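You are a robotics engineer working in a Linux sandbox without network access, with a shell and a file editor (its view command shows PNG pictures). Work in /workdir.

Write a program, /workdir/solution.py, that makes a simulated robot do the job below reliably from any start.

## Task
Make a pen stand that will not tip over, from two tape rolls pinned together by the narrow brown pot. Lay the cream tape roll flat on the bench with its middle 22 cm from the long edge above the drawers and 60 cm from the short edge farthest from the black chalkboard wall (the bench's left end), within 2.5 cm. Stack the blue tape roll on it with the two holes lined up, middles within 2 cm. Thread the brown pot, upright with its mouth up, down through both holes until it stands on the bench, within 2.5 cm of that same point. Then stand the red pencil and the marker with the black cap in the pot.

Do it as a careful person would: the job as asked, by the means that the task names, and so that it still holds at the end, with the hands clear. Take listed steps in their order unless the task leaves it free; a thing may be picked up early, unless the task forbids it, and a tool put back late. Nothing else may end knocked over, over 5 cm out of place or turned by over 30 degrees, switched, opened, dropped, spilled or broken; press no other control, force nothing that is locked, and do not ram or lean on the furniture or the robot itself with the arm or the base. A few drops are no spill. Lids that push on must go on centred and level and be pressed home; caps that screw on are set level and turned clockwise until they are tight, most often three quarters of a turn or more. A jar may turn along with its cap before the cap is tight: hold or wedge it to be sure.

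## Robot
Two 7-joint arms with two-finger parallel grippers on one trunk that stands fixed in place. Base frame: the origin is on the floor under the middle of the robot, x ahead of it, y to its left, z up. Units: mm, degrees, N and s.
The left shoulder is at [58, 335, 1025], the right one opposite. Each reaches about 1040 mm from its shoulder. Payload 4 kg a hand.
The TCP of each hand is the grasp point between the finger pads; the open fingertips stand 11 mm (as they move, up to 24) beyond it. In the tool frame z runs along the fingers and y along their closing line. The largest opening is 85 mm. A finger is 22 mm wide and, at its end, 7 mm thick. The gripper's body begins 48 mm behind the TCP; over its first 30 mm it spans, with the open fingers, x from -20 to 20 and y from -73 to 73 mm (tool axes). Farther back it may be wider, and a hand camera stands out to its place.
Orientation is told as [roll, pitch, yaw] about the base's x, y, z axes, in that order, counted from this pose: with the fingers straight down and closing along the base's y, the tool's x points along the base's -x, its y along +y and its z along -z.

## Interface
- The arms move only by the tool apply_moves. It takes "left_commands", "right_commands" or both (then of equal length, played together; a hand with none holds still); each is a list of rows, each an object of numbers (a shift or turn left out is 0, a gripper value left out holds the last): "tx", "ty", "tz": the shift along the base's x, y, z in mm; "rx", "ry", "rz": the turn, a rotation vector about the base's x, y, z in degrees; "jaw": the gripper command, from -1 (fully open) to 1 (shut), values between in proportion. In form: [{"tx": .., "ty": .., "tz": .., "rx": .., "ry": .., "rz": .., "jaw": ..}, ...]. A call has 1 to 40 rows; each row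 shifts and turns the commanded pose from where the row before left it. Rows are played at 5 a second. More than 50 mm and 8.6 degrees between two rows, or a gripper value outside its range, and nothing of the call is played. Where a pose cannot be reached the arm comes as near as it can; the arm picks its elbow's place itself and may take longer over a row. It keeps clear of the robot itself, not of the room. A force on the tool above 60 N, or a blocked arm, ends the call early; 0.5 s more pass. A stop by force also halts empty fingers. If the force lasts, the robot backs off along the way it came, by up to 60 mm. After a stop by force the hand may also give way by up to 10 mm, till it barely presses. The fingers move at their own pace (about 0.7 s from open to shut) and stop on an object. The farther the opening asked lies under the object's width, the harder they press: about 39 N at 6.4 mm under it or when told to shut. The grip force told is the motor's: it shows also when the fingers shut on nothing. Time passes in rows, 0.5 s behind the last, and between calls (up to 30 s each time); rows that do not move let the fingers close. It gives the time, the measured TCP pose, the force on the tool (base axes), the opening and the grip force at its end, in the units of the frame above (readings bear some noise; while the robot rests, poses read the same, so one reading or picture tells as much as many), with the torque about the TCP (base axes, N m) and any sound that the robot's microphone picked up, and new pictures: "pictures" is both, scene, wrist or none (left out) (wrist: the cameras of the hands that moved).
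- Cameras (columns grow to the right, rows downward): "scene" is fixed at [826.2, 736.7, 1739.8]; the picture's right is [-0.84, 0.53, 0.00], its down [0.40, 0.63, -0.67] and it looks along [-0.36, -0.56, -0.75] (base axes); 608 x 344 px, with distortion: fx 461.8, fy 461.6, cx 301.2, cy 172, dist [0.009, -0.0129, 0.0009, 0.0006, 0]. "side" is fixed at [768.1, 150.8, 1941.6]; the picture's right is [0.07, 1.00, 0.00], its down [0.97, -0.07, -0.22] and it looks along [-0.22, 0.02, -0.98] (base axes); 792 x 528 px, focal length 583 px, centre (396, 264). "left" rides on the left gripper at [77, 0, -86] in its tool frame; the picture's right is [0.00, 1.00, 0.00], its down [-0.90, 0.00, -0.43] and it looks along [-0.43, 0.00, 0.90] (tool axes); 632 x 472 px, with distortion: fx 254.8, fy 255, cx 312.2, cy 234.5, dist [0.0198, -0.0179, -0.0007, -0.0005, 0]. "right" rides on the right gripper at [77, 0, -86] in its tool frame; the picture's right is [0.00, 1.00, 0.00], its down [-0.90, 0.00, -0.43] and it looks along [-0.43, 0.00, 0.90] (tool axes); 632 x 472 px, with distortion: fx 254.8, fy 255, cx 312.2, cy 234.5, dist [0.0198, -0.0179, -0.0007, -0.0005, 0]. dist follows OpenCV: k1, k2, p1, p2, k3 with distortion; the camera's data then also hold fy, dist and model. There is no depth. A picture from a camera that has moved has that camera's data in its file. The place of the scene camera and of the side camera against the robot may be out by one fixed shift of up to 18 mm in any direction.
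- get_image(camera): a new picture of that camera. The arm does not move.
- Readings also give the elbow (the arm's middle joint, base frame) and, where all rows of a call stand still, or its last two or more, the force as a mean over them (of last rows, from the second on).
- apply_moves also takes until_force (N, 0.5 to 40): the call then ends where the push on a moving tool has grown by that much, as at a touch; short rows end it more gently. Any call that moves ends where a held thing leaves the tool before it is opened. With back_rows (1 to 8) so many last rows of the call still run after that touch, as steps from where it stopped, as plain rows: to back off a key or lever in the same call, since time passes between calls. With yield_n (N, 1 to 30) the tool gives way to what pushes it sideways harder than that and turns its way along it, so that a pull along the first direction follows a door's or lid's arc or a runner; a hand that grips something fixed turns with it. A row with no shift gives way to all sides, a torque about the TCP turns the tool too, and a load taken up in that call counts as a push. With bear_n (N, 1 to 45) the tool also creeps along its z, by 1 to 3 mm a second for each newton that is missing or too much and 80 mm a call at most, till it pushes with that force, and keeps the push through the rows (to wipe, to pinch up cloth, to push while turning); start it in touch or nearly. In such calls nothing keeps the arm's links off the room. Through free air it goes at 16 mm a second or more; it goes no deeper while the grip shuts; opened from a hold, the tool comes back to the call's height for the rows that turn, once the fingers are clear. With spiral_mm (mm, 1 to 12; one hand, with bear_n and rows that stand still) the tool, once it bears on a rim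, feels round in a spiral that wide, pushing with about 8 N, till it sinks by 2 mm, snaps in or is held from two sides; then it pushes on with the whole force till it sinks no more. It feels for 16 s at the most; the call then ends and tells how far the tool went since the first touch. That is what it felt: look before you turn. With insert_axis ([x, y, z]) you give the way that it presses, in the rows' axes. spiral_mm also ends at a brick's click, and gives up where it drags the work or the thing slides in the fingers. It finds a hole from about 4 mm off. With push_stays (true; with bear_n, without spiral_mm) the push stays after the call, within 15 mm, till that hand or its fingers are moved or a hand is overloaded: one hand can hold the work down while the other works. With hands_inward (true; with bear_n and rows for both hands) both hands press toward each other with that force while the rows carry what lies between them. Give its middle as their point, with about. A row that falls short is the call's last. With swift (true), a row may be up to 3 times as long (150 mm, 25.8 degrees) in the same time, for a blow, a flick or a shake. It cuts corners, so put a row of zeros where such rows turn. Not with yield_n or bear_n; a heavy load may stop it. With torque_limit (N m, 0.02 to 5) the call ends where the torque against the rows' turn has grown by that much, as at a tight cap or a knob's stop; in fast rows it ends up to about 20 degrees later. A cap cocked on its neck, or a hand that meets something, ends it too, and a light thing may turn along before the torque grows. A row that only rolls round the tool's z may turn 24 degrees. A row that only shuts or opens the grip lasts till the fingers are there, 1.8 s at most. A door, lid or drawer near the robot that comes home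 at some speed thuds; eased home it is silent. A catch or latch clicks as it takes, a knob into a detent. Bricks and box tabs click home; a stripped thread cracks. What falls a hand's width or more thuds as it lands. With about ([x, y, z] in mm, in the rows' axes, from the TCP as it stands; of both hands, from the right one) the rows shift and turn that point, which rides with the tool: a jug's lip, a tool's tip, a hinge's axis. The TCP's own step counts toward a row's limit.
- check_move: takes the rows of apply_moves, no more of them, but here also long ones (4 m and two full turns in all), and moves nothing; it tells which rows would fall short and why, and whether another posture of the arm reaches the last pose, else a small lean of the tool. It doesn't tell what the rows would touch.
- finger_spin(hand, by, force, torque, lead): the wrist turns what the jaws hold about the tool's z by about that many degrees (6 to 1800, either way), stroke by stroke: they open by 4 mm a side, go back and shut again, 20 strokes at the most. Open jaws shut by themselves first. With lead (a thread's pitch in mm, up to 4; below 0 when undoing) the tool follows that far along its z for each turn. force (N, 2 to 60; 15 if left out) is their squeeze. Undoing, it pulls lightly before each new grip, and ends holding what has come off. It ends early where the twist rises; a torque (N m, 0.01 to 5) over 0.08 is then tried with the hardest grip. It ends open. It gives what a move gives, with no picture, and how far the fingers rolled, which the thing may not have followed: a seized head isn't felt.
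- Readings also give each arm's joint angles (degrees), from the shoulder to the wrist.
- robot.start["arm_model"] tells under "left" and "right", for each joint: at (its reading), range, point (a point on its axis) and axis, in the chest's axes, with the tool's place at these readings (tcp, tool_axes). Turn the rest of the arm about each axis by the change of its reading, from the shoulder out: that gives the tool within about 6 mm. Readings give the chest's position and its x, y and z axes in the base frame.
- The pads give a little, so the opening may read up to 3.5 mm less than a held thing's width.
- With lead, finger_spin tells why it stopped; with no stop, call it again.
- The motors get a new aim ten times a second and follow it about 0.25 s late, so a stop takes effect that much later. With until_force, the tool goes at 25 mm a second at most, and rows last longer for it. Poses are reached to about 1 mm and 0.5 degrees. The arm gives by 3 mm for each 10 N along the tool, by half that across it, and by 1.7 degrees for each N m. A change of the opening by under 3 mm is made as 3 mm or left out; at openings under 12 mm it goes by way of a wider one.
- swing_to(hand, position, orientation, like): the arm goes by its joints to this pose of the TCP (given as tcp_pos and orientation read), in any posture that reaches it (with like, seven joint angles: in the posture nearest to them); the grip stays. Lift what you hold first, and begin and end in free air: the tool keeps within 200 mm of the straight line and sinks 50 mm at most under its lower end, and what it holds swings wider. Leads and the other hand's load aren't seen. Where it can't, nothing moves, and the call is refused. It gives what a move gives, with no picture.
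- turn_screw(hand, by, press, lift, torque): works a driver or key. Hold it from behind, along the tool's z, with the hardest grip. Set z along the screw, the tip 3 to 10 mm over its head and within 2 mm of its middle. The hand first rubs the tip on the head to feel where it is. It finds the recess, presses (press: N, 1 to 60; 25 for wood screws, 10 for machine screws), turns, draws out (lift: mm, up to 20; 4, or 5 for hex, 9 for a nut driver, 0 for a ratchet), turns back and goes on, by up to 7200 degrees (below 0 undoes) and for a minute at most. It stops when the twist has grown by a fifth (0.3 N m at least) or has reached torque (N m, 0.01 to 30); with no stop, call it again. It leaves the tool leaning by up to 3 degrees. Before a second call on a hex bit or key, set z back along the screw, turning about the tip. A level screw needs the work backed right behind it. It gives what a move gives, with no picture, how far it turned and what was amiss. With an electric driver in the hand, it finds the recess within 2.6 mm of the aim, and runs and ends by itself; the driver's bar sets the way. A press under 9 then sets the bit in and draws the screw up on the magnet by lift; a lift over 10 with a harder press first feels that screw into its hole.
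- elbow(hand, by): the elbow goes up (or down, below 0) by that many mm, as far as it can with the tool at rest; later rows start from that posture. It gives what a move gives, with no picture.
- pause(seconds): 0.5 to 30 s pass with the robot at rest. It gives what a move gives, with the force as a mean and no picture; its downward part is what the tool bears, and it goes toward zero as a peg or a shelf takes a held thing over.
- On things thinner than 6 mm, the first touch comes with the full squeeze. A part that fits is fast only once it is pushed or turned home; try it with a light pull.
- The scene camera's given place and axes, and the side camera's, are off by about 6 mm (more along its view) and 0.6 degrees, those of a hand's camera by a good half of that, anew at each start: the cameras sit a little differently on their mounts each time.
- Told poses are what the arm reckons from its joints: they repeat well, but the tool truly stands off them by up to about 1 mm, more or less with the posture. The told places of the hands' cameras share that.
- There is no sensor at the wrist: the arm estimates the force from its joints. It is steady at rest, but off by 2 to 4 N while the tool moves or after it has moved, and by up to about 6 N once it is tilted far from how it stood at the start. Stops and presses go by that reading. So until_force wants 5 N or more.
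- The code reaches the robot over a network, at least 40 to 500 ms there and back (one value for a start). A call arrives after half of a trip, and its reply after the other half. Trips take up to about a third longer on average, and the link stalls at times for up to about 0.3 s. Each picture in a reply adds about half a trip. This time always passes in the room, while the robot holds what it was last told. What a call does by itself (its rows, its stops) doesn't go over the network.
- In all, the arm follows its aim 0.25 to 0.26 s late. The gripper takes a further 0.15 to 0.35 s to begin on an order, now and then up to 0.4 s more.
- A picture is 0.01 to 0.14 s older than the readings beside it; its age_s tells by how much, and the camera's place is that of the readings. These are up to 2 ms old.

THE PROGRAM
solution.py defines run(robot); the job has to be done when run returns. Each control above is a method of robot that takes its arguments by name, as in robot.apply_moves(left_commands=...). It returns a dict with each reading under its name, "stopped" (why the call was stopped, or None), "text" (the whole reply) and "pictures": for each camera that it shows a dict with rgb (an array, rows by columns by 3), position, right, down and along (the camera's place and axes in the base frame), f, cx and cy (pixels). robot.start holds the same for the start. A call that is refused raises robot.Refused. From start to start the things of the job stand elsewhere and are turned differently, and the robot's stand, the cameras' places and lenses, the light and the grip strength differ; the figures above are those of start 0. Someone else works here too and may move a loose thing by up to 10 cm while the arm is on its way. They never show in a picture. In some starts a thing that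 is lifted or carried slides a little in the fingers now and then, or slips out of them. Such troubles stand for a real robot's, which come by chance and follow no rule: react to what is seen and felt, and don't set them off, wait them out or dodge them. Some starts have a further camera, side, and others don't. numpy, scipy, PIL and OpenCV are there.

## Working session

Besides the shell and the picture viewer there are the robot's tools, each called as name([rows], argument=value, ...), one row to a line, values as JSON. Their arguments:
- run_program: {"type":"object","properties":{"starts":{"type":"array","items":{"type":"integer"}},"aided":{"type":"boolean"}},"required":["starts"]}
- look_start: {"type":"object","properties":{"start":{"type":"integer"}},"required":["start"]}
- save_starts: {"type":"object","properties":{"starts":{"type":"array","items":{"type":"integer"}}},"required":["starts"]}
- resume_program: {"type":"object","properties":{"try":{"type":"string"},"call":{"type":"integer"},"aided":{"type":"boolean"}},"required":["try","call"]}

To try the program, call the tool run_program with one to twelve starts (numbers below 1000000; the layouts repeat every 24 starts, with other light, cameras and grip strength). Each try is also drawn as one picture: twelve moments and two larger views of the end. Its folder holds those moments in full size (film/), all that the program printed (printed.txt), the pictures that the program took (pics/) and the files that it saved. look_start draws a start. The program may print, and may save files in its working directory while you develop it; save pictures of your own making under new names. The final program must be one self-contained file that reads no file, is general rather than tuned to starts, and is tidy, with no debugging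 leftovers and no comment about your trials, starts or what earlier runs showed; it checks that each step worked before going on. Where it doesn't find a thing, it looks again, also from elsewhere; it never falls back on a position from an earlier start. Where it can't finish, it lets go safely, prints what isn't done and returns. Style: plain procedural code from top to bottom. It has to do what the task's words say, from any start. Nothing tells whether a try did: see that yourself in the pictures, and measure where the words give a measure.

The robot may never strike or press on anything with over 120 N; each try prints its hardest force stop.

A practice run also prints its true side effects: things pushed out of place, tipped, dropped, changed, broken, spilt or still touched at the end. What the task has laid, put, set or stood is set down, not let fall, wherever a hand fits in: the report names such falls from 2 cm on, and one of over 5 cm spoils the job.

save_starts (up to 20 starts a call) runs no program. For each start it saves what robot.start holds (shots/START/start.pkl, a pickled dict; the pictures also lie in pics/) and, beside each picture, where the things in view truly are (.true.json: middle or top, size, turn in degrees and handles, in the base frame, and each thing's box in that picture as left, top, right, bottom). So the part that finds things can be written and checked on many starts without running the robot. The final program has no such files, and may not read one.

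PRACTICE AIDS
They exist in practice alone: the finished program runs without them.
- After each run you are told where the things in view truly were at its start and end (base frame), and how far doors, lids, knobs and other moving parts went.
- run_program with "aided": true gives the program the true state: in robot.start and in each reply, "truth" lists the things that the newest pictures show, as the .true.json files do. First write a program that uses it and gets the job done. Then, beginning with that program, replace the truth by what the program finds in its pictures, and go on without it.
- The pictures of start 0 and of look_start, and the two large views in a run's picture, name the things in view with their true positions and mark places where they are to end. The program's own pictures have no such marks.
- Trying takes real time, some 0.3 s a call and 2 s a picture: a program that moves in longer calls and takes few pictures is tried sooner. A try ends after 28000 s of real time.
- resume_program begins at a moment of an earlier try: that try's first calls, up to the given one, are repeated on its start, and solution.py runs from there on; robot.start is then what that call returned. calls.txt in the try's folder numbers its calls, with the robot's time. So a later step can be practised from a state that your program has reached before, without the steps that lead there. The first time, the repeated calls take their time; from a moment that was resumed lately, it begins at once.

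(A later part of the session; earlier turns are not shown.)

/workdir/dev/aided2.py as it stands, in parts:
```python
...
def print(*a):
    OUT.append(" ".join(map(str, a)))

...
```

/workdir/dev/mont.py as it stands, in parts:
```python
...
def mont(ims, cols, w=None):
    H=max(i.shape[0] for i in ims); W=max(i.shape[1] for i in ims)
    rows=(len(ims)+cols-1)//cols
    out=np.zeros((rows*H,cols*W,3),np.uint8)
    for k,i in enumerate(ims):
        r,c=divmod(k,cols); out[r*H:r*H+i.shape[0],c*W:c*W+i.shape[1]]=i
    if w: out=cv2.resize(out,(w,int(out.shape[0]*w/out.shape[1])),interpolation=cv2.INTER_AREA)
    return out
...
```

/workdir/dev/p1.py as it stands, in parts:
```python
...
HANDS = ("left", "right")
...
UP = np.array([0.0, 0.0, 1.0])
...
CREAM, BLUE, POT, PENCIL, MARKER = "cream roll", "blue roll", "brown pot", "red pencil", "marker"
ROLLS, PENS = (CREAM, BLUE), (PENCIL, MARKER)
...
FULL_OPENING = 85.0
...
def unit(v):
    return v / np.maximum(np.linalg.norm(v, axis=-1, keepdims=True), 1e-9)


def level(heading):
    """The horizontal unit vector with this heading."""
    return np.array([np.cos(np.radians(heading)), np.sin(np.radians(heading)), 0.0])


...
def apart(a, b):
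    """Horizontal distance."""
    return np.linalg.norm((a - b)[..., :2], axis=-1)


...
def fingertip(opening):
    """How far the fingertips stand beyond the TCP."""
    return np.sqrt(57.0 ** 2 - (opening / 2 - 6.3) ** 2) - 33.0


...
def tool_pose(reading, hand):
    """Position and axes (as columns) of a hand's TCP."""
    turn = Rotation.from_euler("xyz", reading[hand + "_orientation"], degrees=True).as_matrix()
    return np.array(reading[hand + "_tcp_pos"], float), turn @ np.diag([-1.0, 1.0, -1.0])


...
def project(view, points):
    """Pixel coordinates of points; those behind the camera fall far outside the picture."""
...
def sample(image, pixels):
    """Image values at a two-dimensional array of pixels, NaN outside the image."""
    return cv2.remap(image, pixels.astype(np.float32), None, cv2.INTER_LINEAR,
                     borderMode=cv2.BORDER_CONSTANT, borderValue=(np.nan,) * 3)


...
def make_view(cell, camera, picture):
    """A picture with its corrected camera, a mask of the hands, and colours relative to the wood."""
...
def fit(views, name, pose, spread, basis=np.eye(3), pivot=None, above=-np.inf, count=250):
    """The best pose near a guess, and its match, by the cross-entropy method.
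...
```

```bash
cd /workdir; cat dev/aided2.py; cat dev/mont.py dev/t_mask.py dev/data.py
```

```text
import pickle
import numpy as np
from scipy.spatial.transform import Rotation as Rot

UP = np.array([0., 0., 1.])
SHOULDER = {"left": np.array([58., 335., 1025.]), "right": np.array([58., -335., 1025.])}
S = {}
LOG = []
OUT = []
def print(*a):
    OUT.append(" ".join(map(str, a)))

def note(r, tag=""):
    if "left_tcp_pos" in r:
        S["now"] = r
    else:
        r["readings"] = {k: v for k, v in S["now"].items() if k not in ("pictures", "truth")}
    LOG.append((tag, r))
    return r

def pose(hand):
    r = S["now"]
    R = Rot.from_euler("xyz", r[hand + "_orientation"], degrees=True).as_matrix() @ np.diag([-1., 1., -1.])
    return np.array(r[hand + "_tcp_pos"], float), R

def flat(a):
    return np.array([np.cos(np.radians(a)), np.sin(np.radians(a)), 0.])

def bearing(v):
    return np.degrees(np.arctan2(v[1], v[0]))

def wrap(a):
    return (a + 180) % 360 - 180

def frame(heading, tilt):
    t = np.radians(tilt)
    x = flat(heading) * np.cos(t) + UP * np.sin(t)
    z = flat(heading) * np.sin(t) - UP * np.cos(t)
    return np.column_stack([x, np.cross(z, x), z])

def radial(hand, p):
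    return bearing(p - SHOULDER[hand])

def stretch(hand, p, R):
    return np.linalg.norm(p - 309.5 * R[:, 2] - SHOULDER[hand])

def rows_to(hand, p, heading, tilt, step=40., jaw=None):
    p0, R0 = pose(hand)
    h0 = bearing(np.cross(UP, R0[:, 1]))
    t0 = np.degrees(np.arctan2(R0[:, 2] @ flat(h0), -R0[2, 2]))
    j7 = S["now"][hand + "_joint angles"][6] * (1 if hand == "right" else -1)
    r0 = radial(hand, p0)
    h0 = r0 + j7 + wrap(h0 - r0 - j7) if abs(j7) > 100 else r0 + wrap(h0 - r0)
    h1 = radial(hand, p) + wrap(heading - radial(hand, p))
    n = int(max(1, np.ceil(np.linalg.norm(p - p0) / step), np.ceil(np.hypot(h1 - h0, tilt - t0) / 7.5)))
    rows, R = [], R0
    for k in range(1, n + 1):
        Rn = frame(h0 + (h1 - h0) * k / n, t0 + (tilt - t0) * k / n)
        rv = Rot.from_matrix(Rn @ R.T).as_rotvec(degrees=True)
        R = Rn
        row = dict(zip(("tx", "ty", "tz", "rx", "ry", "rz"), map(float, [*((p - p0) / n), *rv])))
        if jaw is not None:
            row["jaw"] = float(1 - 2 * jaw / 85)
        rows.append(row)
    return rows

def go(hand, p, heading, tilt, step=40., jaw=None, tag="", **kw):
    rows = rows_to(hand, np.array(p, float), heading, tilt, step, jaw)
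    for k in range(0, len(rows), 40):
        r = note(S["robot"].apply_moves(**{hand + "_commands": rows[k:k + 40]}, **kw), tag)
    q, R = pose(hand)
    print(tag, hand, "t", r["time"], "err", np.round(q - p, 1), "ang", round(np.degrees(Rot.from_matrix(R @ frame(heading, tilt).T).magnitude()), 1),
          "F", r[hand + "_force"], "w", r[hand + "_gripper_width"], r[hand + "_finger_force"], "J", r[hand + "_joint angles"], r["stopped"])
    return r

def grip(hand, width, tag="grip", **kw):
    r = note(S["robot"].apply_moves(**{hand + "_commands": [{"jaw": float(1 - 2 * width / 85)}]}, **kw), tag)
    print(tag, hand, "t", r["time"], "F", r[hand + "_force"], "w", r[hand + "_gripper_width"], r[hand + "_finger_force"], r["stopped"])
    return r

def look(cam, tag):
    r = note(S["robot"].get_image(camera=cam), tag)
    tr = r["truth"]
    tr = tr["things"] if isinstance(tr, dict) else tr
    print("   look", tag, cam, [(t["name"][:8], t.get("centre"), t.get("tilt")) for t in tr if t["name"] in ("masking tape", "brush pot", "pencil", "marker") and "centre" in t])
    return tr

def near(tr, name, p=None):
    c = [t for t in tr if t["name"] == name and "centre" in t]
    if p is not None:
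        c.sort(key=lambda t: np.linalg.norm(np.array(t["centre"]) - p))
    return c[0]

def park(hand):
    s = 1 if hand == "left" else -1
    p = S["goal"] + [-200, s * 330, 270]
    go(hand, p, radial(hand, p) - s * 20, 25, jaw=85, tag="park")

def watch(hand):
    s = 1 if hand == "left" else -1
    h = radial(other(hand), S["goal"]) - s * 90
    go(hand, S["goal"] - 200 * flat(h) + 215 * UP, h, 80, tag="watch")

def least_tilt(hand, points, lo):
    for t in range(lo, 80, 5):
        if all(stretch(hand, p, frame(radial(hand, p), t)) < 705 for p in points):
            return t
    return 80

def other(hand):
    return "left" if hand == "right" else "right"

def move_ring(c, goal, level, hand=None):
    hand = hand or ("left" if c[1] > 0 else "right")
    s = 1 if hand == "left" else -1
    t = least_tilt(hand, [c + [0, 0, 15], goal + [0, 0, 60]], 10)
    h = radial(hand, c)
    go(hand, c - 30 * flat(h) + 130 * UP, h, t, jaw=85, tag="ring hover")
    c = np.array(near(look(hand, "ring hover"), "masking tape", c)["centre"])
    R = frame(h, t)
    side = -s
    lowc = 24 * np.cos(np.radians(t)) + 11 * np.sin(np.radians(t))
    p = c + side * 47 * R[:, 1] - 14 * np.sin(np.radians(t)) * flat(h)
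    p[2] = 850 + 4 + lowc
    go(hand, p + 45 * UP, h, t, jaw=46, tag="ring above")
    c2 = np.array(near(look(hand, "ring above"), "masking tape", c)["centre"])
    if np.linalg.norm(c2 - c) > 2:
        for k in range(3):
            c2 = np.array(near(look(hand, "ring moving"), "masking tape", c)["centre"])
        return move_ring(c2, goal, level, hand)
    go(hand, p, h, t, step=10, tag="ring down", until_force=10)
    grip(hand, 0)
    look(hand, "ring gripped")
    off = R.T @ (c - p)
    go(hand, p + (45 + level) * UP, h, t, step=15, tag="ring lift")
    look(hand, "ring lifted")
    h2 = radial(hand, goal)
    q = goal + [0, 0, 12.5 + level] - frame(h2, t) @ off
    go(hand, q + 45 * UP, h2, t, step=25, tag="ring carry")
    look(hand, "ring carried")
    go(hand, q + 8 * UP, h2, t, step=15, tag="ring lower")
    go(hand, q - 6 * UP, h2, t, step=3, tag="ring touch", until_force=6)
    grip(hand, 40, "release")
    go(hand, q + 60 * UP, h2, t, step=20, tag="ring leave")
    go(hand, goal - 30 * flat(h2) + 150 * UP, h2, t, jaw=85, tag="ring check")
    look(hand, "ring check")
    park(hand)

def move_pot(c, goal, hand=None):
    hand = hand or ("left" if c[1] > 0 else "right")
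    t = least_tilt(hand, [c + [0, 0, 35], c + [0, 0, 110], goal + [0, 0, 150]], 30)
    h = radial(hand, c)
    go(hand, c - 50 * flat(h) + 140 * UP, h, t, jaw=85, tag="pot hover")
    c = np.array(near(look(hand, "pot hover"), "brush pot", c)["centre"])
    p = c + 35 * UP - 3 * flat(h)
    go(hand, p + 50 * UP - 20 * flat(h), h, t, tag="pot above")
    c2 = np.array(near(look(hand, "pot above"), "brush pot", c)["centre"])
    if np.linalg.norm(c2 - c) > 2:
        for k in range(3):
            c2 = np.array(near(look(hand, "pot moving"), "brush pot", c)["centre"])
        return move_pot(c2, goal, hand)
    go(hand, p, h, t, step=10, tag="pot down", until_force=10)
    grip(hand, 0)
    look(hand, "pot gripped")
    off = frame(h, t).T @ (c - p)
    go(hand, p + 70 * UP, h, t, step=15, tag="pot lift")
    look(hand, "pot lifted")
    h2 = radial(hand, goal)
    q = goal + [0, 0, 50] - frame(h2, t) @ off
    go(hand, q + 70 * UP, h2, t, step=25, tag="pot carry")
    watch(other(hand))
    look(hand, "pot carried"); look(other(hand), "pot carried")
    go(hand, q + 8 * UP, h2, t, step=15, tag="pot lower", until_force=8)
    go(hand, q - 6 * UP, h2, t, step=3, tag="pot touch", until_force=6)
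    grip(hand, 85, "release")
    go(hand, q + 70 * UP - 30 * flat(h2), h2, t, step=20, tag="pot leave")
    look(hand, "pot check")
    park(hand); look(other(hand), "pot check"); park(other(hand))

def move_pen(name, goal, shift):
    tr = look("scene", "pen far") + look("left", "pen far")
    th = near(tr, name)
    hand = "left" if name == "pencil" else "right"
    def model(tr):
        th = near(tr, name)
        c = np.array(th["centre"])
        if name == "marker":
            d = np.array(near(tr, "marker cap")["centre"]) - c
            d /= np.linalg.norm(d)
            return c + 4.75 * d, d, 138.5
        d = flat(th["yaw"])
        if d @ flat(radial(hand, c)) < 0:
            d = -d
        return c, d, 172.
    c, d, L = model(tr)
    h = radial(hand, c)
    go(hand, c - 30 * flat(h) + 170 * UP, h, 20, jaw=85, tag="pen hover")
    c, d, L = model(look(hand, "pen hover"))
    h = bearing(d)
    e = 16 if name == "marker" else 25
    g = c + d * (L / 2 - e)
    g[2] = 850 + 24
    go(hand, g + 130 * UP, h, 0, tag="pen turn")
    go(hand, g + 40 * UP, h, 0, jaw=36, tag="pen above")
    if np.linalg.norm(model(look(hand, "pen above"))[0] - c) > 2:
        for k in range(3):
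            look(hand, "pen moving")
        go(hand, g + 150 * UP, h, 0, tag="pen again")
        return move_pen(name, goal, shift)
    go(hand, g + 8 * UP, h, 0, step=15, tag="pen down", until_force=10)
    go(hand, g - 6 * UP, h, 0, step=2, tag="pen touch", until_force=6)
    p, R = pose(hand)
    go(hand, p + 2.5 * UP, h, 0, tag="pen back")
    grip(hand, 0)
    look(hand, "pen gripped")
    p, R = pose(hand)
    foot = R.T @ (c - d * L / 2 - p)
    go(hand, p + 40 * UP, h, 0, step=15, tag="pen lift")
    look(hand, "pen lifted")
    h2 = radial(hand, goal)
    R2 = frame(h2, 90)
    q = goal + shift + 4 * UP - R2 @ foot
    go(hand, p + 150 * UP, h, 0, tag="pen lift2")
    go(hand, p + 200 * UP, radial(hand, p), 30, tag="pen turn2")
    go(hand, q + 125 * UP, h2, 90, tag="pen upright")
    watch(other(hand))
    look(hand, "pen upright"); look(other(hand), "pen upright")
    go(hand, q + 10 * UP, h2, 90, step=15, tag="pen lower", until_force=6)
    look(other(hand), "pen in")
    go(hand, q - 8 * UP, h2, 90, step=2, tag="pen touch", until_force=5)
    grip(hand, 40, "release")
    go(hand, pose(hand)[0] - 70 * flat(h2), h2, 90, step=15, tag="pen leave")
    go(hand, pose(hand)[0] + 120 * UP, h2, 60, tag="pen leave2")
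    look(other(hand), "pen check")
    park(hand); park(other(hand))

def run(robot):
    S["robot"] = robot
    note(robot.start, "start")
    try:
        tr = robot.start["truth"]
        tr = tr["things"] if isinstance(tr, dict) else tr
        b = [t for t in tr if t["name"] == "packing bench"][0]["top"]
        goal = S["goal"] = np.array(b) + [-200, 320, 0]
        for hand, s in (("left", 1), ("right", -1)):
            go(hand, [470, s * 260, 1190], 0, 45, tag="survey")
        tr = look("left", "survey") + look("right", "survey")
        look("scene", "survey")
        rings = sorted([t["centre"] for t in tr if t["name"] == "masking tape"], key=lambda c: c[1])
        park("left"); park("right")
        move_ring(np.array(rings[-1]), goal, 0)
        move_ring(np.array(rings[0]), goal, 25)
        move_pot(np.array(near(tr, "brush pot")["centre"]), goal)
        move_pen("pencil", goal, np.array([10, 0, 0]))
        move_pen("marker", goal, np.array([-8, 0, 0]))
    finally:
        pickle.dump(LOG, open("log.pkl", "wb"))
        open("out.txt", "w").write("\n".join(OUT))
import pickle, sys, numpy as np, cv2
def mont(ims, cols, w=None):
    H=max(i.shape[0] for i in ims); W=max(i.shape[1] for i in ims)
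    rows=(len(ims)+cols-1)//cols
    out=np.zeros((rows*H,cols*W,3),np.uint8)
    for k,i in enumerate(ims):
        r,c=divmod(k,cols); out[r*H:r*H+i.shape[0],c*W:c*W+i.shape[1]]=i
    if w: out=cv2.resize(out,(w,int(out.shape[0]*w/out.shape[1])),interpolation=cv2.INTER_AREA)
    return out
if __name__=='__main__':
    cam=sys.argv[1]; ims=[]
    for s in eval(sys.argv[2]):
        im=pickle.load(open(f'shots/{s}/start.pkl','rb'))['pictures'][cam]['rgb'][:,:,::-1].copy()
        cv2.putText(im,str(s),(5,30),0,1,(0,255,0),2); ims.append(im)
    cv2.imwrite(sys.argv[3],mont(ims,int(sys.argv[4]),int(sys.argv[5])))
import sys; sys.path.insert(0,'dev')
from p1 import *
import pickle
from mont import mont
L=pickle.load(open('runs/006_start13/log.pkl','rb'))
ims=[]
for tag,c in [('survey','left'),('ring gripped','left'),('pot gripped','right'),('pot carried','left'),('pen upright','right'),('pen above','left')]:
    r=[r for t,r in L if t==tag and c in r.get('pictures',{})][0]
    cell=SimpleNamespace(mount={},now=r['readings'],front=442,top=850)
    v=make_view(cell,c,r['pictures'][c])
    im=(255*(v['rgb'][:,:,::-1]/255)**0.7).astype(np.uint8).copy()
    m=np.isnan(v['colour'][...,0]).astype(np.uint8)
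    cv2.drawContours(im,cv2.findContours(m,cv2.RETR_LIST,cv2.CHAIN_APPROX_NONE)[0],-1,(0,255,0),1)
    ims.append(im)
cv2.imwrite('dev/m1.png',mont(ims,3,1896))
import pickle, glob, json, numpy as np, cv2
def project(cam, P):
    d=np.asarray(P,float)-cam['position']
    z=d@cam['along']; x=d@cam['right']/z; y=d@cam['down']/z
    k1,k2,p1,p2,_=cam.get('dist',np.zeros(5)); r2=x*x+y*y; g=1+k1*r2+k2*r2*r2
    return np.stack([cam['cx']+cam['f']*(x*g+2*p1*x*y+p2*(r2+2*x*x)), cam['cy']+cam.get('fy',cam['f'])*(y*g+2*p2*x*y+p1*(r2+2*y*y))],-1)
def truth(things):
    out={}
    rings=[t for t in things if t['name']=='masking tape']
    for t in things:
        if 'centre' in t: out[t['name']]=t
        if t['name']=='packing bench': out['bench']=t
    out['rings']=rings
    return out
```

```bash
cd /workdir; python3 - <<'E'
import sys; sys.path.insert(0,'dev')
import pickle, cv2
from mont import mont
L=pickle.load(open('runs/006_start13/log.pkl','rb'))
ims=[]
for t,r in L:
    if t=='survey':
        for c,p in r.get('pictures',{}).items(): ims.append(p['rgb'][:,:,::-1])
ims.append(L[0][1]['pictures']['side']['rgb'][:,:,::-1])
cv2.imwrite('dev/m1.png',mont(ims,2,1584))
print([ (t['name'],t.get('centre'),t.get('size'),t.get('yaw'),t.get('tilt')) for t in L[0][1]['truth']])
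E
```

```text
[('masking tape', [738.0, 72.0, 862.0], [112.0, 112.0, 25.0], 116.0, 0), ('packing bench', None, [1800.0, 805.0], -90.0, None), ('masking tape', [694.0, -182.0, 862.0], [112.0, 112.0, 25.0], -92.0, 0), ('brush pot', [868.0, -112.0, 900.0], [60.0, 60.0, 100.0], -15.0, 0), ('pencil', [474.0, 278.0, 854.0], [172.0, 8.0, 8.0], -94.0, 0), ('brush pot', None, [36.0, 36.0], -15.0, None), ('marker', [532.0, -86.0, 858.0], [17.0, 17.0, 129.0], -90.0, 90), ('marker cap', [532.0, -32.0, 858.0], [16.0, 16.0, 40.0], -90.0, 90), ('left bench drawer', [649.0, 227.0, 730.0], None, None, None)]
```

View /workdir/dev/m1.png

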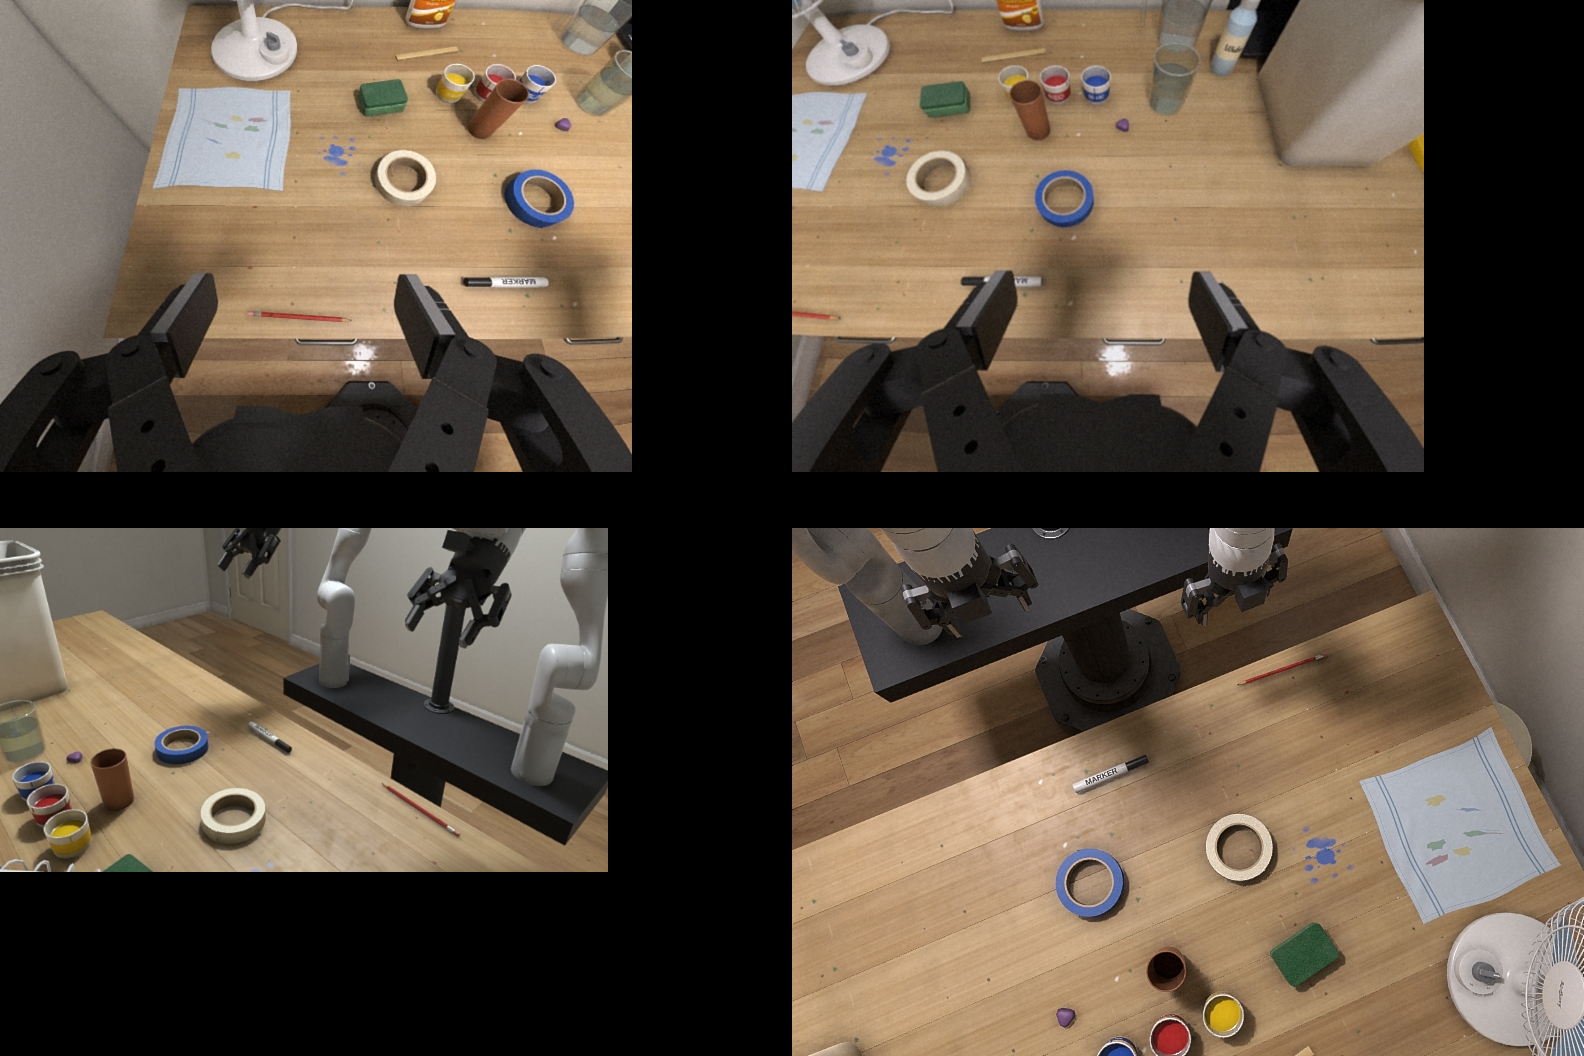

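```bash
cd /workdir; cat > dev/t_cal.py <<'E'
import sys; sys.path.insert(0,'dev')
from p1 import *
import pickle, glob
from mont import mont
def finger_edges(opening):
    half, tip = opening / 2, fingertip(opening)
    share = np.linspace(0.12, 0.88, 10)[:, None]
    out=[]
    for s in (1, -1):
        corners = np.array([(11, s * (half + 7), tip-16),(11, s * (half + 7), tip), (11, s * half, tip), (-11, s * half, tip), (-11, s * half, tip - 30)])
        out.append([a + share * (b - a) for a, b in zip(corners, corners[1:])])
    return np.array(out)
ims=[]
for d in sorted(glob.glob('runs/00[456]_start*'))[:12]:
    L=pickle.load(open(d+'/log.pkl','rb'))
    for c in HANDS[:1]:
        r=[r for t,r in L if t=='survey' and c in r.get('pictures',{})][0]
        cell=SimpleNamespace(mount={},now=r['readings'],front=442,top=850)
        v=make_view(cell,c,r['pictures'][c])
        p,R=tool_pose(cell.now,c)
        px=project(v,p+finger_edges(85).reshape(-1,3)@R.T)
        im=(255*(v['rgb'][:,:,::-1]/255)**0.6).astype(np.uint8)
        im=cv2.resize(im[255:385,150:480],None,fx=3,fy=3,interpolation=cv2.INTER_CUBIC)
        for u in px: cv2.circle(im,(int((u[0]+.5-150)*3),int((u[1]+.5-255)*3)),1,(0,255,0),-1)
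        ims.append(im)
cv2.imwrite('dev/m1.png',mont(ims[:8],2,1980))
E
python3 dev/t_cal.py
```

```text
(no output)
```

View /workdir/dev/m1.png

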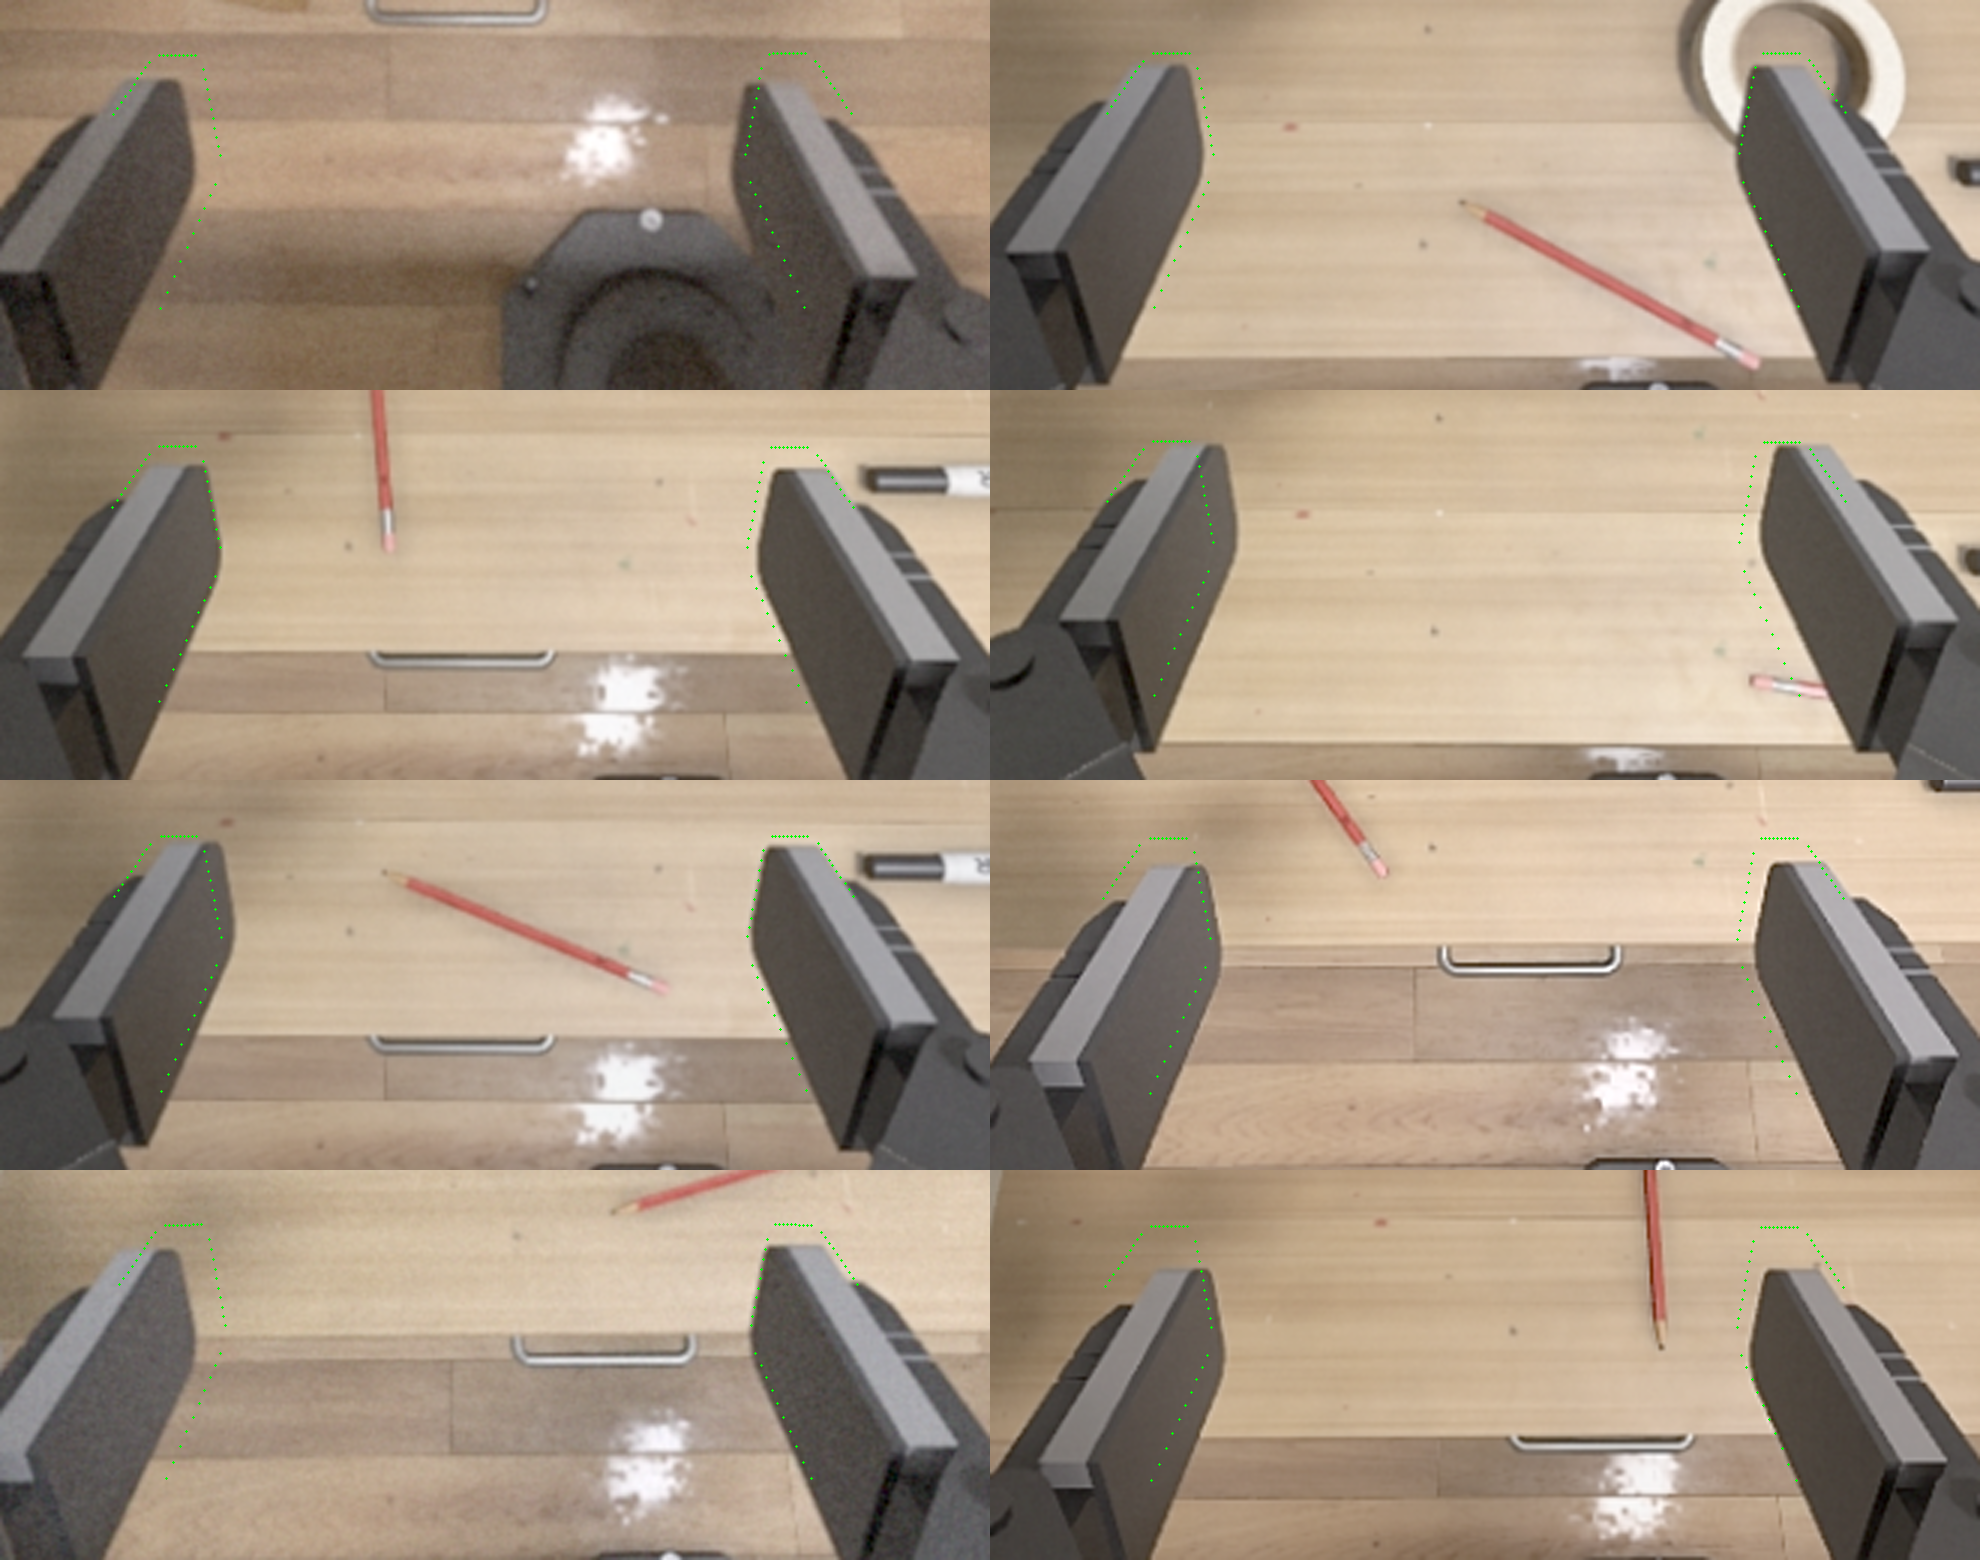

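```bash
cd /workdir; cat > dev/logs.py <<'E'
import pickle, glob, numpy as np
def load(pattern='runs/00[456]_start*'):
    for d in sorted(glob.glob(pattern), key=lambda s:int(s.split('start')[1])):
        yield d, pickle.load(open(d+'/log.pkl','rb'))
def things(tr):
    return tr['things'] if isinstance(tr,dict) else tr
def bench(L):
    b=[t for t in things(L[0][1]['truth']) if t['name']=='packing bench'][0]['top']
    return np.array(b)+[-200,320,0]
E
cat > dev/t_cal2.py <<'E'
import sys; sys.path.insert(0,'dev')
from p1 import *
from logs import *
import time
def calibrate(view, position, turn):
    half, tip = FULL_OPENING / 2, fingertip(FULL_OPENING)
    share = np.linspace(0.15, 0.85, 8)[:, None]
    points, normals = [], []
    for s in (1, -1):
        corners = np.array([(11, s * (half + 7), tip - 16), (11, s * (half + 7), tip), (11, s * half, tip),
                            (-11, s * half, tip), (-11, s * half, tip - 30)])
        for a, b in zip(corners, corners[1:]):
            edge = position + (a + share * (b - a)) @ turn.T
            along = unit(np.diff(project(view, edge[[0, -1]]), axis=0)[0])
            points.append(edge)
            normals.append(np.tile(s * np.array([-along[1], along[0]]), (len(edge), 1)))
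    points, normals = np.vstack(points), np.vstack(normals)
    warmth = cv2.GaussianBlur(1.5*view["rgb"][..., 0] - view["rgb"][..., 2], (0, 0), 1.0)
    best = np.zeros(3)
    for step, reach in ((1.0, 10), (0.2, 5)):
        shifts = best + step * np.array(list(product(range(-reach, reach + 1), repeat=3)))
        pixels = project(view, points - (shifts @ view["axes"].T)[:, None])
        contrast = sample(warmth, pixels + 1.5*normals) - sample(warmth, pixels - 1.5*normals)
        score=(np.sign(contrast)*np.sqrt(np.abs(contrast))).mean(1)
        best = shifts[np.argmax(score)]
    return best, score.max()
if __name__=='__main__':
  out={}
  for d,L in load():
    for c in HANDS:
        r=[r for t,r in L if t=='survey' and c in r.get('pictures',{})][0]
        cell=SimpleNamespace(mount={},now=r['readings'],front=442,top=850)
        v=make_view(cell,c,r['pictures'][c])
        t=time.time(); a=calibrate(v,*tool_pose(cell.now,c)); t=time.time()-t
        cell.now=L[0][1]
        v=make_view(cell,c,L[0][1]['pictures'][c])
        b=calibrate(v,*tool_pose(cell.now,c))
        print(d,c,np.round(a[0],1),round(a[1],1),np.round(b[0],1),round(b[1],1),round(t,2)); out[d,c]=a[0]
  print(np.mean(list(out.values()),0),np.std(list(out.values()),0))
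  pickle.dump(out,open('dev/cal.pkl','wb'))
E
python3 dev/t_cal2.py
```

```text
runs/004_start0 left [ 3.2 -2.6  1.6] 4.4 [ 4.4 -1.8  2.2] 5.3 0.18
runs/004_start0 right [-1.2 -2.6 -6.8] 5.2 [-1.4 -2.4 -6.4] 7.1 0.06
runs/005_start1 left [ 1. -1.  1.] 6.1 [1.4 0.4 1.2] 5.0 0.06
runs/005_start1 right [3.8 0.4 1.2] 7.4 [3.2 1.  1. ] 6.8 0.1
runs/005_start2 left [-0.8 -2.   1.8] 6.2 [ 0.  -2.4  2. ] 6.0 0.07
runs/005_start2 right [ 1.2  1.2 -2.8] 6.9 [ 1.8  1.8 -2.4] 7.4 0.05
runs/005_start3 left [-3.6  0.  -1.2] 6.9 [-3.   1.2 -1.2] 5.3 0.05
runs/005_start3 right [ 3.8 -3.8 -0.4] 7.1 [ 3.  -2.6 -0.2] 8.0 0.07
runs/005_start4 left [-1.4 -1.  -2.6] 6.2 [-0.6 -1.4 -2.6] 6.5 0.07
runs/005_start4 right [ 4.4 -0.2 -9.6] 7.9 [ 4.8  0.6 -9. ] 8.1 0.09
runs/005_start5 left [-2.2 -2.6  1.2] 6.6 [-1.8 -3.8  1.6] 6.7 0.17
runs/005_start5 right [ 0.  -1.8  4.6] 6.9 [-0.2 -1.4  5.8] 6.7 0.08
runs/005_start6 left [ 2.2 -1.6  6.2] 6.0 [ 1.2 -1.8  6.2] 6.3 0.08
runs/005_start6 right [-2.  -3.2 -3.6] 6.6 [-2.2 -2.8 -3. ] 7.1 0.06
runs/006_start7 left [ 0.4 -3.4 -1. ] 6.6 [ 0.4 -4.4 -6. ] 5.6 0.06
runs/006_start7 right [-2.2 -3.2  1.2] 6.7 [-2.8 -4.2  1.2] 6.9 0.08
runs/006_start8 left [3.4 2.2 3.4] 6.2 [2.4 2.4 3.2] 5.9 0.06
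runs/006_start8 right [ 1.  -4.4 -7.2] 6.8 [ 0.8 -4.6 -6.8] 7.6 0.06
runs/006_start9 left [ 0.2  1.4 -6.8] 7.1 [ 0.   0.8 -7. ] 6.7 0.1
runs/006_start9 right [-5.4  1.6  5. ] 7.4 [-5.4  1.6  5. ] 7.6 0.05
runs/006_start10 left [-2.  -5.8 -0.2] 6.3 [-1.6 -6.2 -0.8] 6.6 0.06
runs/006_start10 right [-1.2  1.6 -5.8] 6.5 [-1.8  2.2 -3.2] 7.1 0.07
runs/006_start11 left [-3.8  1.8 11. ] 6.0 [-3.4  3.2 11. ] 6.3 0.09
runs/006_start11 right [-1.6  2.6 -1.8] 7.0 [-2.4  3.  -0.2] 7.0 0.06
runs/006_start12 left [-0.4 -3.8  3.8] 6.6 [-1.2 -3.   4. ] 5.9 0.06
runs/006_start12 right [ 1.6 -3.  -2. ] 6.4 [ 1.4 -4.6 -1.4] 6.7 0.05
runs/006_start13 left [3.2 0.6 0.6] 6.5 [2.6 0.4 0.8] 6.6 0.07
runs/006_start13 right [ 0.2  1.  -3.2] 6.8 [ 1.2  1.4 -3. ] 7.0 0.06
runs/006_start14 left [ 4.2 -1.8 -3.2] 6.1 [ 3.2 -2.  -2.6] 7.3 0.06
runs/006_start14 right [ 0.6 -3.   5.2] 6.8 [ 0.  -3.4  6.4] 7.2 0.05
runs/006_start15 left [ 2.2 -1.6  0.4] 6.7 [ 3.  -1.2  0.8] 6.9 0.06
runs/006_start15 right [-0.4 -1.   5.8] 6.8 [-0.6 -0.2  6.2] 7.2 0.05
runs/006_start16 left [-3.  -3.4  5.2] 5.7 [-2.6 -3.   5.4] 5.9 0.06
runs/006_start16 right [ 3.2 -0.4  0.2] 7.0 [3.2 0.2 1.4] 6.9 0.05
[ 0.25294118 -1.25882353  0.03529412] [2.50801483 2.12521523 4.40253151]
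```

```bash
cd /workdir; cat > dev/t3.py <<'E'
import sys; sys.path.insert(0,'dev')
from p1 import *
from logs import *
np.set_printoptions(precision=2,suppress=True,linewidth=200)
for d,L in load():
    c='left'; X=[]
    for t,r in L:
        if c in r.get('pictures',{}):
            p,R=tool_pose(r.get('readings',r),c); P=r['pictures'][c]
            X.append(np.r_[R.T@(P['position']-p), R.T@P['along']*57.3])
    X=np.array(X); print(d,X.mean(0),X.std(0),round(P['f'],1),P['rgb'].shape)
E
python3 dev/t3.py
```

```text
runs/004_start0 [ 76.89   0.41 -85.73 -24.64  -0.03  51.73] [0.49 0.37 0.2  0.05 0.05 0.02] 254.8 (472, 632, 3)
runs/005_start1 [ 76.45   0.47 -85.91 -24.64  -0.02  51.73] [0.22 0.39 0.26 0.04 0.04 0.02] 254.8 (472, 632, 3)
runs/005_start2 [ 76.95   0.28 -85.61 -24.64   0.05  51.73] [0.27 0.28 0.24 0.04 0.05 0.02] 254.8 (472, 632, 3)
runs/005_start3 [ 76.5    0.48 -85.81 -24.62   0.01  51.74] [0.5  0.38 0.34 0.06 0.05 0.03] 254.8 (472, 632, 3)
runs/005_start4 [ 76.77   0.13 -85.59 -24.62   0.01  51.74] [0.39 0.41 0.18 0.04 0.03 0.02] 254.8 (472, 632, 3)
runs/005_start5 [ 76.82   0.32 -85.46 -24.6   -0.03  51.75] [0.42 0.34 0.34 0.05 0.06 0.03] 254.8 (472, 632, 3)
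runs/005_start6 [ 76.39  -0.35 -85.79 -24.7    0.03  51.7 ] [0.39 0.37 0.67 0.08 0.04 0.04] 254.8 (472, 632, 3)
runs/006_start7 [ 76.37  -0.35 -85.89 -24.7   -0.02  51.7 ] [0.27 0.36 0.51 0.05 0.07 0.03] 254.8 (472, 632, 3)
runs/006_start8 [ 76.68  -0.29 -85.88 -24.66   0.02  51.72] [0.37 0.27 0.38 0.04 0.04 0.02] 254.8 (472, 632, 3)
runs/006_start9 [ 76.96  -0.34 -85.46 -24.67  -0.02  51.72] [0.51 0.39 0.34 0.1  0.07 0.05] 254.8 (472, 632, 3)
runs/006_start10 [ 76.83   0.09 -85.52 -24.69   0.04  51.71] [0.48 0.29 0.26 0.05 0.04 0.02] 254.8 (472, 632, 3)
runs/006_start11 [ 76.23   0.15 -85.95 -24.62   0.02  51.74] [0.28 0.27 0.39 0.05 0.05 0.02] 254.8 (472, 632, 3)
runs/006_start12 [ 76.46  -0.3  -85.93 -24.65   0.05  51.73] [0.3  0.31 0.39 0.05 0.04 0.02] 254.8 (472, 632, 3)
runs/006_start13 [ 76.62  -0.46 -85.77 -24.65   0.04  51.73] [0.36 0.39 0.42 0.05 0.06 0.02] 254.8 (472, 632, 3)
runs/006_start14 [ 76.45  -0.48 -85.95 -24.61  -0.1   51.75] [0.23 0.42 0.46 0.08 0.08 0.04] 254.8 (472, 632, 3)
runs/006_start15 [ 76.96   0.31 -85.57 -24.69  -0.    51.71] [0.34 0.4  0.24 0.05 0.04 0.02] 254.8 (472, 632, 3)
runs/006_start16 [ 76.87  -0.05 -85.51 -24.71   0.    51.7 ] [0.36 0.4  0.43 0.05 0.09 0.02] 254.8 (472, 632, 3)
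```

```bash
cd /workdir; cat > dev/t_fit.py <<'E'
import sys; sys.path.insert(0,'dev')
from p1 import *
from logs import *
import time
np.set_printoptions(precision=1,suppress=True,linewidth=200)
cal=pickle.load(open('dev/cal.pkl','rb'))
res={}
rng=np.random.default_rng(1)
for d,L in load():
    goal=bench(L)
    tr0=things(L[0][1]['truth'])
    for k,(tag,r) in enumerate(L):
        if tag not in ('survey','ring hover','ring above','pot hover','pot above','pen hover','pen above'): continue
        for c in r.get('pictures',{}):
            if c not in HANDS: continue
            tr=things(r['truth'])
            p,R=tool_pose(r['readings'],c)
            for usecal in (0,1):
                cell=SimpleNamespace(mount={c:cal[d,c]+[0,1.2,0]} if usecal else {},now=r['readings'],front=goal[0]-220,top=850)
                v=make_view(cell,c,r['pictures'][c])
                todo=[]
                for t in tr:
                    if 'centre' not in t: continue
                    ce=np.array(t['centre'])
                    if tag!='survey' and np.linalg.norm(ce-p)>190: continue
                    if t['name']=='masking tape' and (tag=='survey' or 'ring' in tag):
                        if apart(ce,goal)<10 and tag!='survey': continue
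                        todo.append((CREAM if ce[1]>-40 else BLUE,np.r_[ce[:2],862.5],UP,[6,6,0,0,0,0]))
                    if t['name']=='brush pot' and (tag=='survey' or 'pot' in tag): todo.append((POT,ce,UP,[6,6,0,0,0,0]))
                    if t['name']=='pencil' and (tag=='survey' or 'pen' in tag) and ce[2]<860: todo.append((PENCIL,ce,level(t['yaw']),[6,6,0,0,0,4]))
                    if t['name']=='marker' and (tag=='survey' or 'pen' in tag) and ce[2]<865:
                        cap=[np.array(x['centre']) for x in tr if x['name']=='marker cap']
                        if cap:
                            a=unit(cap[0]-ce); todo.append((MARKER,ce+4.75*a,a,[6,6,0,0,0,4]))
                for name,ce,a,sp in todo:
                    t0=time.time()
                    (c2,a2),s=fit([v],name,(ce+[*rng.normal(0,4,2),0],a),sp)
                    e=c2-ce
                    if name in PENS: e=np.array([e@a,e@np.cross(UP,a),np.degrees(np.cross(a,a2)[2])])
                    else:
                        f=unit(v['axes'][:,0]*[1,1,0]); e=np.array([e@np.cross(UP,f),e@f,0])
                    res.setdefault((name,tag,usecal),[]).append(np.r_[e,s,time.time()-t0])
for k in sorted(res):
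    a=np.array(res[k]); print(k,len(a),'med',np.median(a[:,:3],0),'rms',np.sqrt((a[:,:3]**2).mean(0)),'max',np.abs(a[:,:3]).max(0),'score',np.round(100*np.percentile(a[:,3],[0,10,50])),'t %.2f'%a[:,4].mean())
E
python3 dev/t_fit.py
```

```text
('blue roll', 'ring above', 0) 17 med [-0.2 -0.   0. ] rms [1.6 2.4 0. ] max [3.3 4.7 0. ] score [56. 82. 93.] t 0.06
('blue roll', 'ring above', 1) 17 med [0.6 1.6 0. ] rms [1.5 1.9 0. ] max [2.8 3.6 0. ] score [73. 78. 91.] t 0.05
('blue roll', 'ring hover', 0) 17 med [ 0.3 -0.1  0. ] rms [2.  2.4 0. ] max [4.1 6.2 0. ] score [74. 80. 93.] t 0.05
('blue roll', 'ring hover', 1) 17 med [0.7 0.5 0. ] rms [1.2 1.4 0. ] max [2.6 3.1 0. ] score [86. 91. 98.] t 0.06
('blue roll', 'survey', 0) 34 med [-0.3 -0.6  0. ] rms [3.5 4.4 0. ] max [ 6.2 12.1  0. ] score [87. 90. 94.] t 0.06
('blue roll', 'survey', 1) 34 med [-0.4 -0.5  0. ] rms [2.2 2.7 0. ] max [4.9 7.5 0. ] score [87. 90. 95.] t 0.06
('brown pot', 'pot above', 0) 17 med [0.9 0.5 0. ] rms [2.4 2.5 0. ] max [4.1 5.2 0. ] score [62. 64. 79.] t 0.04
('brown pot', 'pot above', 1) 17 med [0.4 0.2 0. ] rms [1.9 0.8 0. ] max [4.2 2.2 0. ] score [66. 71. 83.] t 0.04
('brown pot', 'pot hover', 0) 17 med [1.5 0.5 0. ] rms [2.8 2.3 0. ] max [4.8 4.8 0. ] score [48. 58. 72.] t 0.04
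('brown pot', 'pot hover', 1) 17 med [1.3 0.2 0. ] rms [2.  0.9 0. ] max [4.2 2.2 0. ] score [53. 57. 77.] t 0.04
('brown pot', 'survey', 0) 34 med [1.7 0.5 0. ] rms [5.  4.2 0. ] max [13.5 11.   0. ] score [29. 32. 44.] t 0.04
('brown pot', 'survey', 1) 34 med [1.7 0.1 0. ] rms [3.2 2.8 0. ] max [8.4 6.7 0. ] score [30. 35. 44.] t 0.04
('cream roll', 'ring above', 0) 20 med [-0.3 -0.5  0. ] rms [1.9 3.4 0. ] max [3.3 6.6 0. ] score [42. 47. 69.] t 0.05
('cream roll', 'ring above', 1) 20 med [-0.  -1.1  0. ] rms [1.3 1.4 0. ] max [4.1 2.6 0. ] score [43. 60. 69.] t 0.05
('cream roll', 'ring hover', 0) 20 med [ 0.6 -1.3  0. ] rms [2.  2.8 0. ] max [3.9 5.  0. ] score [64. 66. 79.] t 0.05
('cream roll', 'ring hover', 1) 20 med [ 0.7 -1.   0. ] rms [1.  1.1 0. ] max [1.8 1.9 0. ] score [72. 75. 78.] t 0.05
('cream roll', 'survey', 0) 34 med [0.  0.1 0. ] rms [3.5 4.5 0. ] max [ 9.4 11.2  0. ] score [53. 58. 63.] t 0.06
('cream roll', 'survey', 1) 34 med [-0.  -0.5  0. ] rms [1.9 2.9 0. ] max [ 5.5 11.9  0. ] score [55. 58. 63.] t 0.06
('marker', 'pen above', 0) 20 med [-12.1  -0.   -0.2] rms [13.9  3.   0.5] max [21.7  7.2  0.9] score [16. 79. 85.] t 0.03
('marker', 'pen above', 1) 20 med [-9.7 -0.4 -0.4] rms [11.9  1.1  0.6] max [21.6  2.5  1. ] score [ 9. 78. 84.] t 0.03
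('marker', 'pen hover', 0) 17 med [-1.   0.4 -0.7] rms [3.2 3.  0.7] max [6.7 6.5 1.3] score [66. 69. 75.] t 0.03
('marker', 'pen hover', 1) 17 med [-1.3 -0.9 -0.6] rms [1.8 1.  0.7] max [3.6 1.7 1.1] score [68. 71. 77.] t 0.04
('marker', 'survey', 0) 34 med [-2.1  0.3  0.6] rms [5.2 3.  1.2] max [12.5  6.7  2.3] score [42. 59. 70.] t 0.04
('marker', 'survey', 1) 34 med [-1.5  0.7  0.9] rms [3.1 1.8 1.2] max [7.8 3.4 2.3] score [42. 58. 68.] t 0.03
('red pencil', 'pen above', 0) 17 med [1.9 0.6 0.3] rms [8.5 2.6 0.5] max [15.7  5.2  0.8] score [75. 91. 96.] t 0.04
('red pencil', 'pen above', 1) 17 med [2.8 0.5 0.2] rms [6.3 1.  0.5] max [13.2  1.9  0.9] score [75. 88. 95.] t 0.03
('red pencil', 'pen hover', 0) 17 med [ 3.7 -0.1 -0. ] rms [5.3 2.  0.4] max [9.7 5.1 1.2] score [77. 84. 96.] t 0.04
('red pencil', 'pen hover', 1) 17 med [6.4 0.3 0.1] rms [6.  0.7 0.4] max [7.4 2.  1. ] score [78. 84. 96.] t 0.04
('red pencil', 'survey', 0) 34 med [3.8 0.2 0.1] rms [5.7 3.8 0.7] max [11.2  8.8  3.4] score [ 0. 24. 86.] t 0.04
('red pencil', 'survey', 1) 34 med [4.8 0.3 0.1] rms [5.9 2.5 0.7] max [13.8  6.9  3.1] score [ 0. 10. 87.] t 0.03
```

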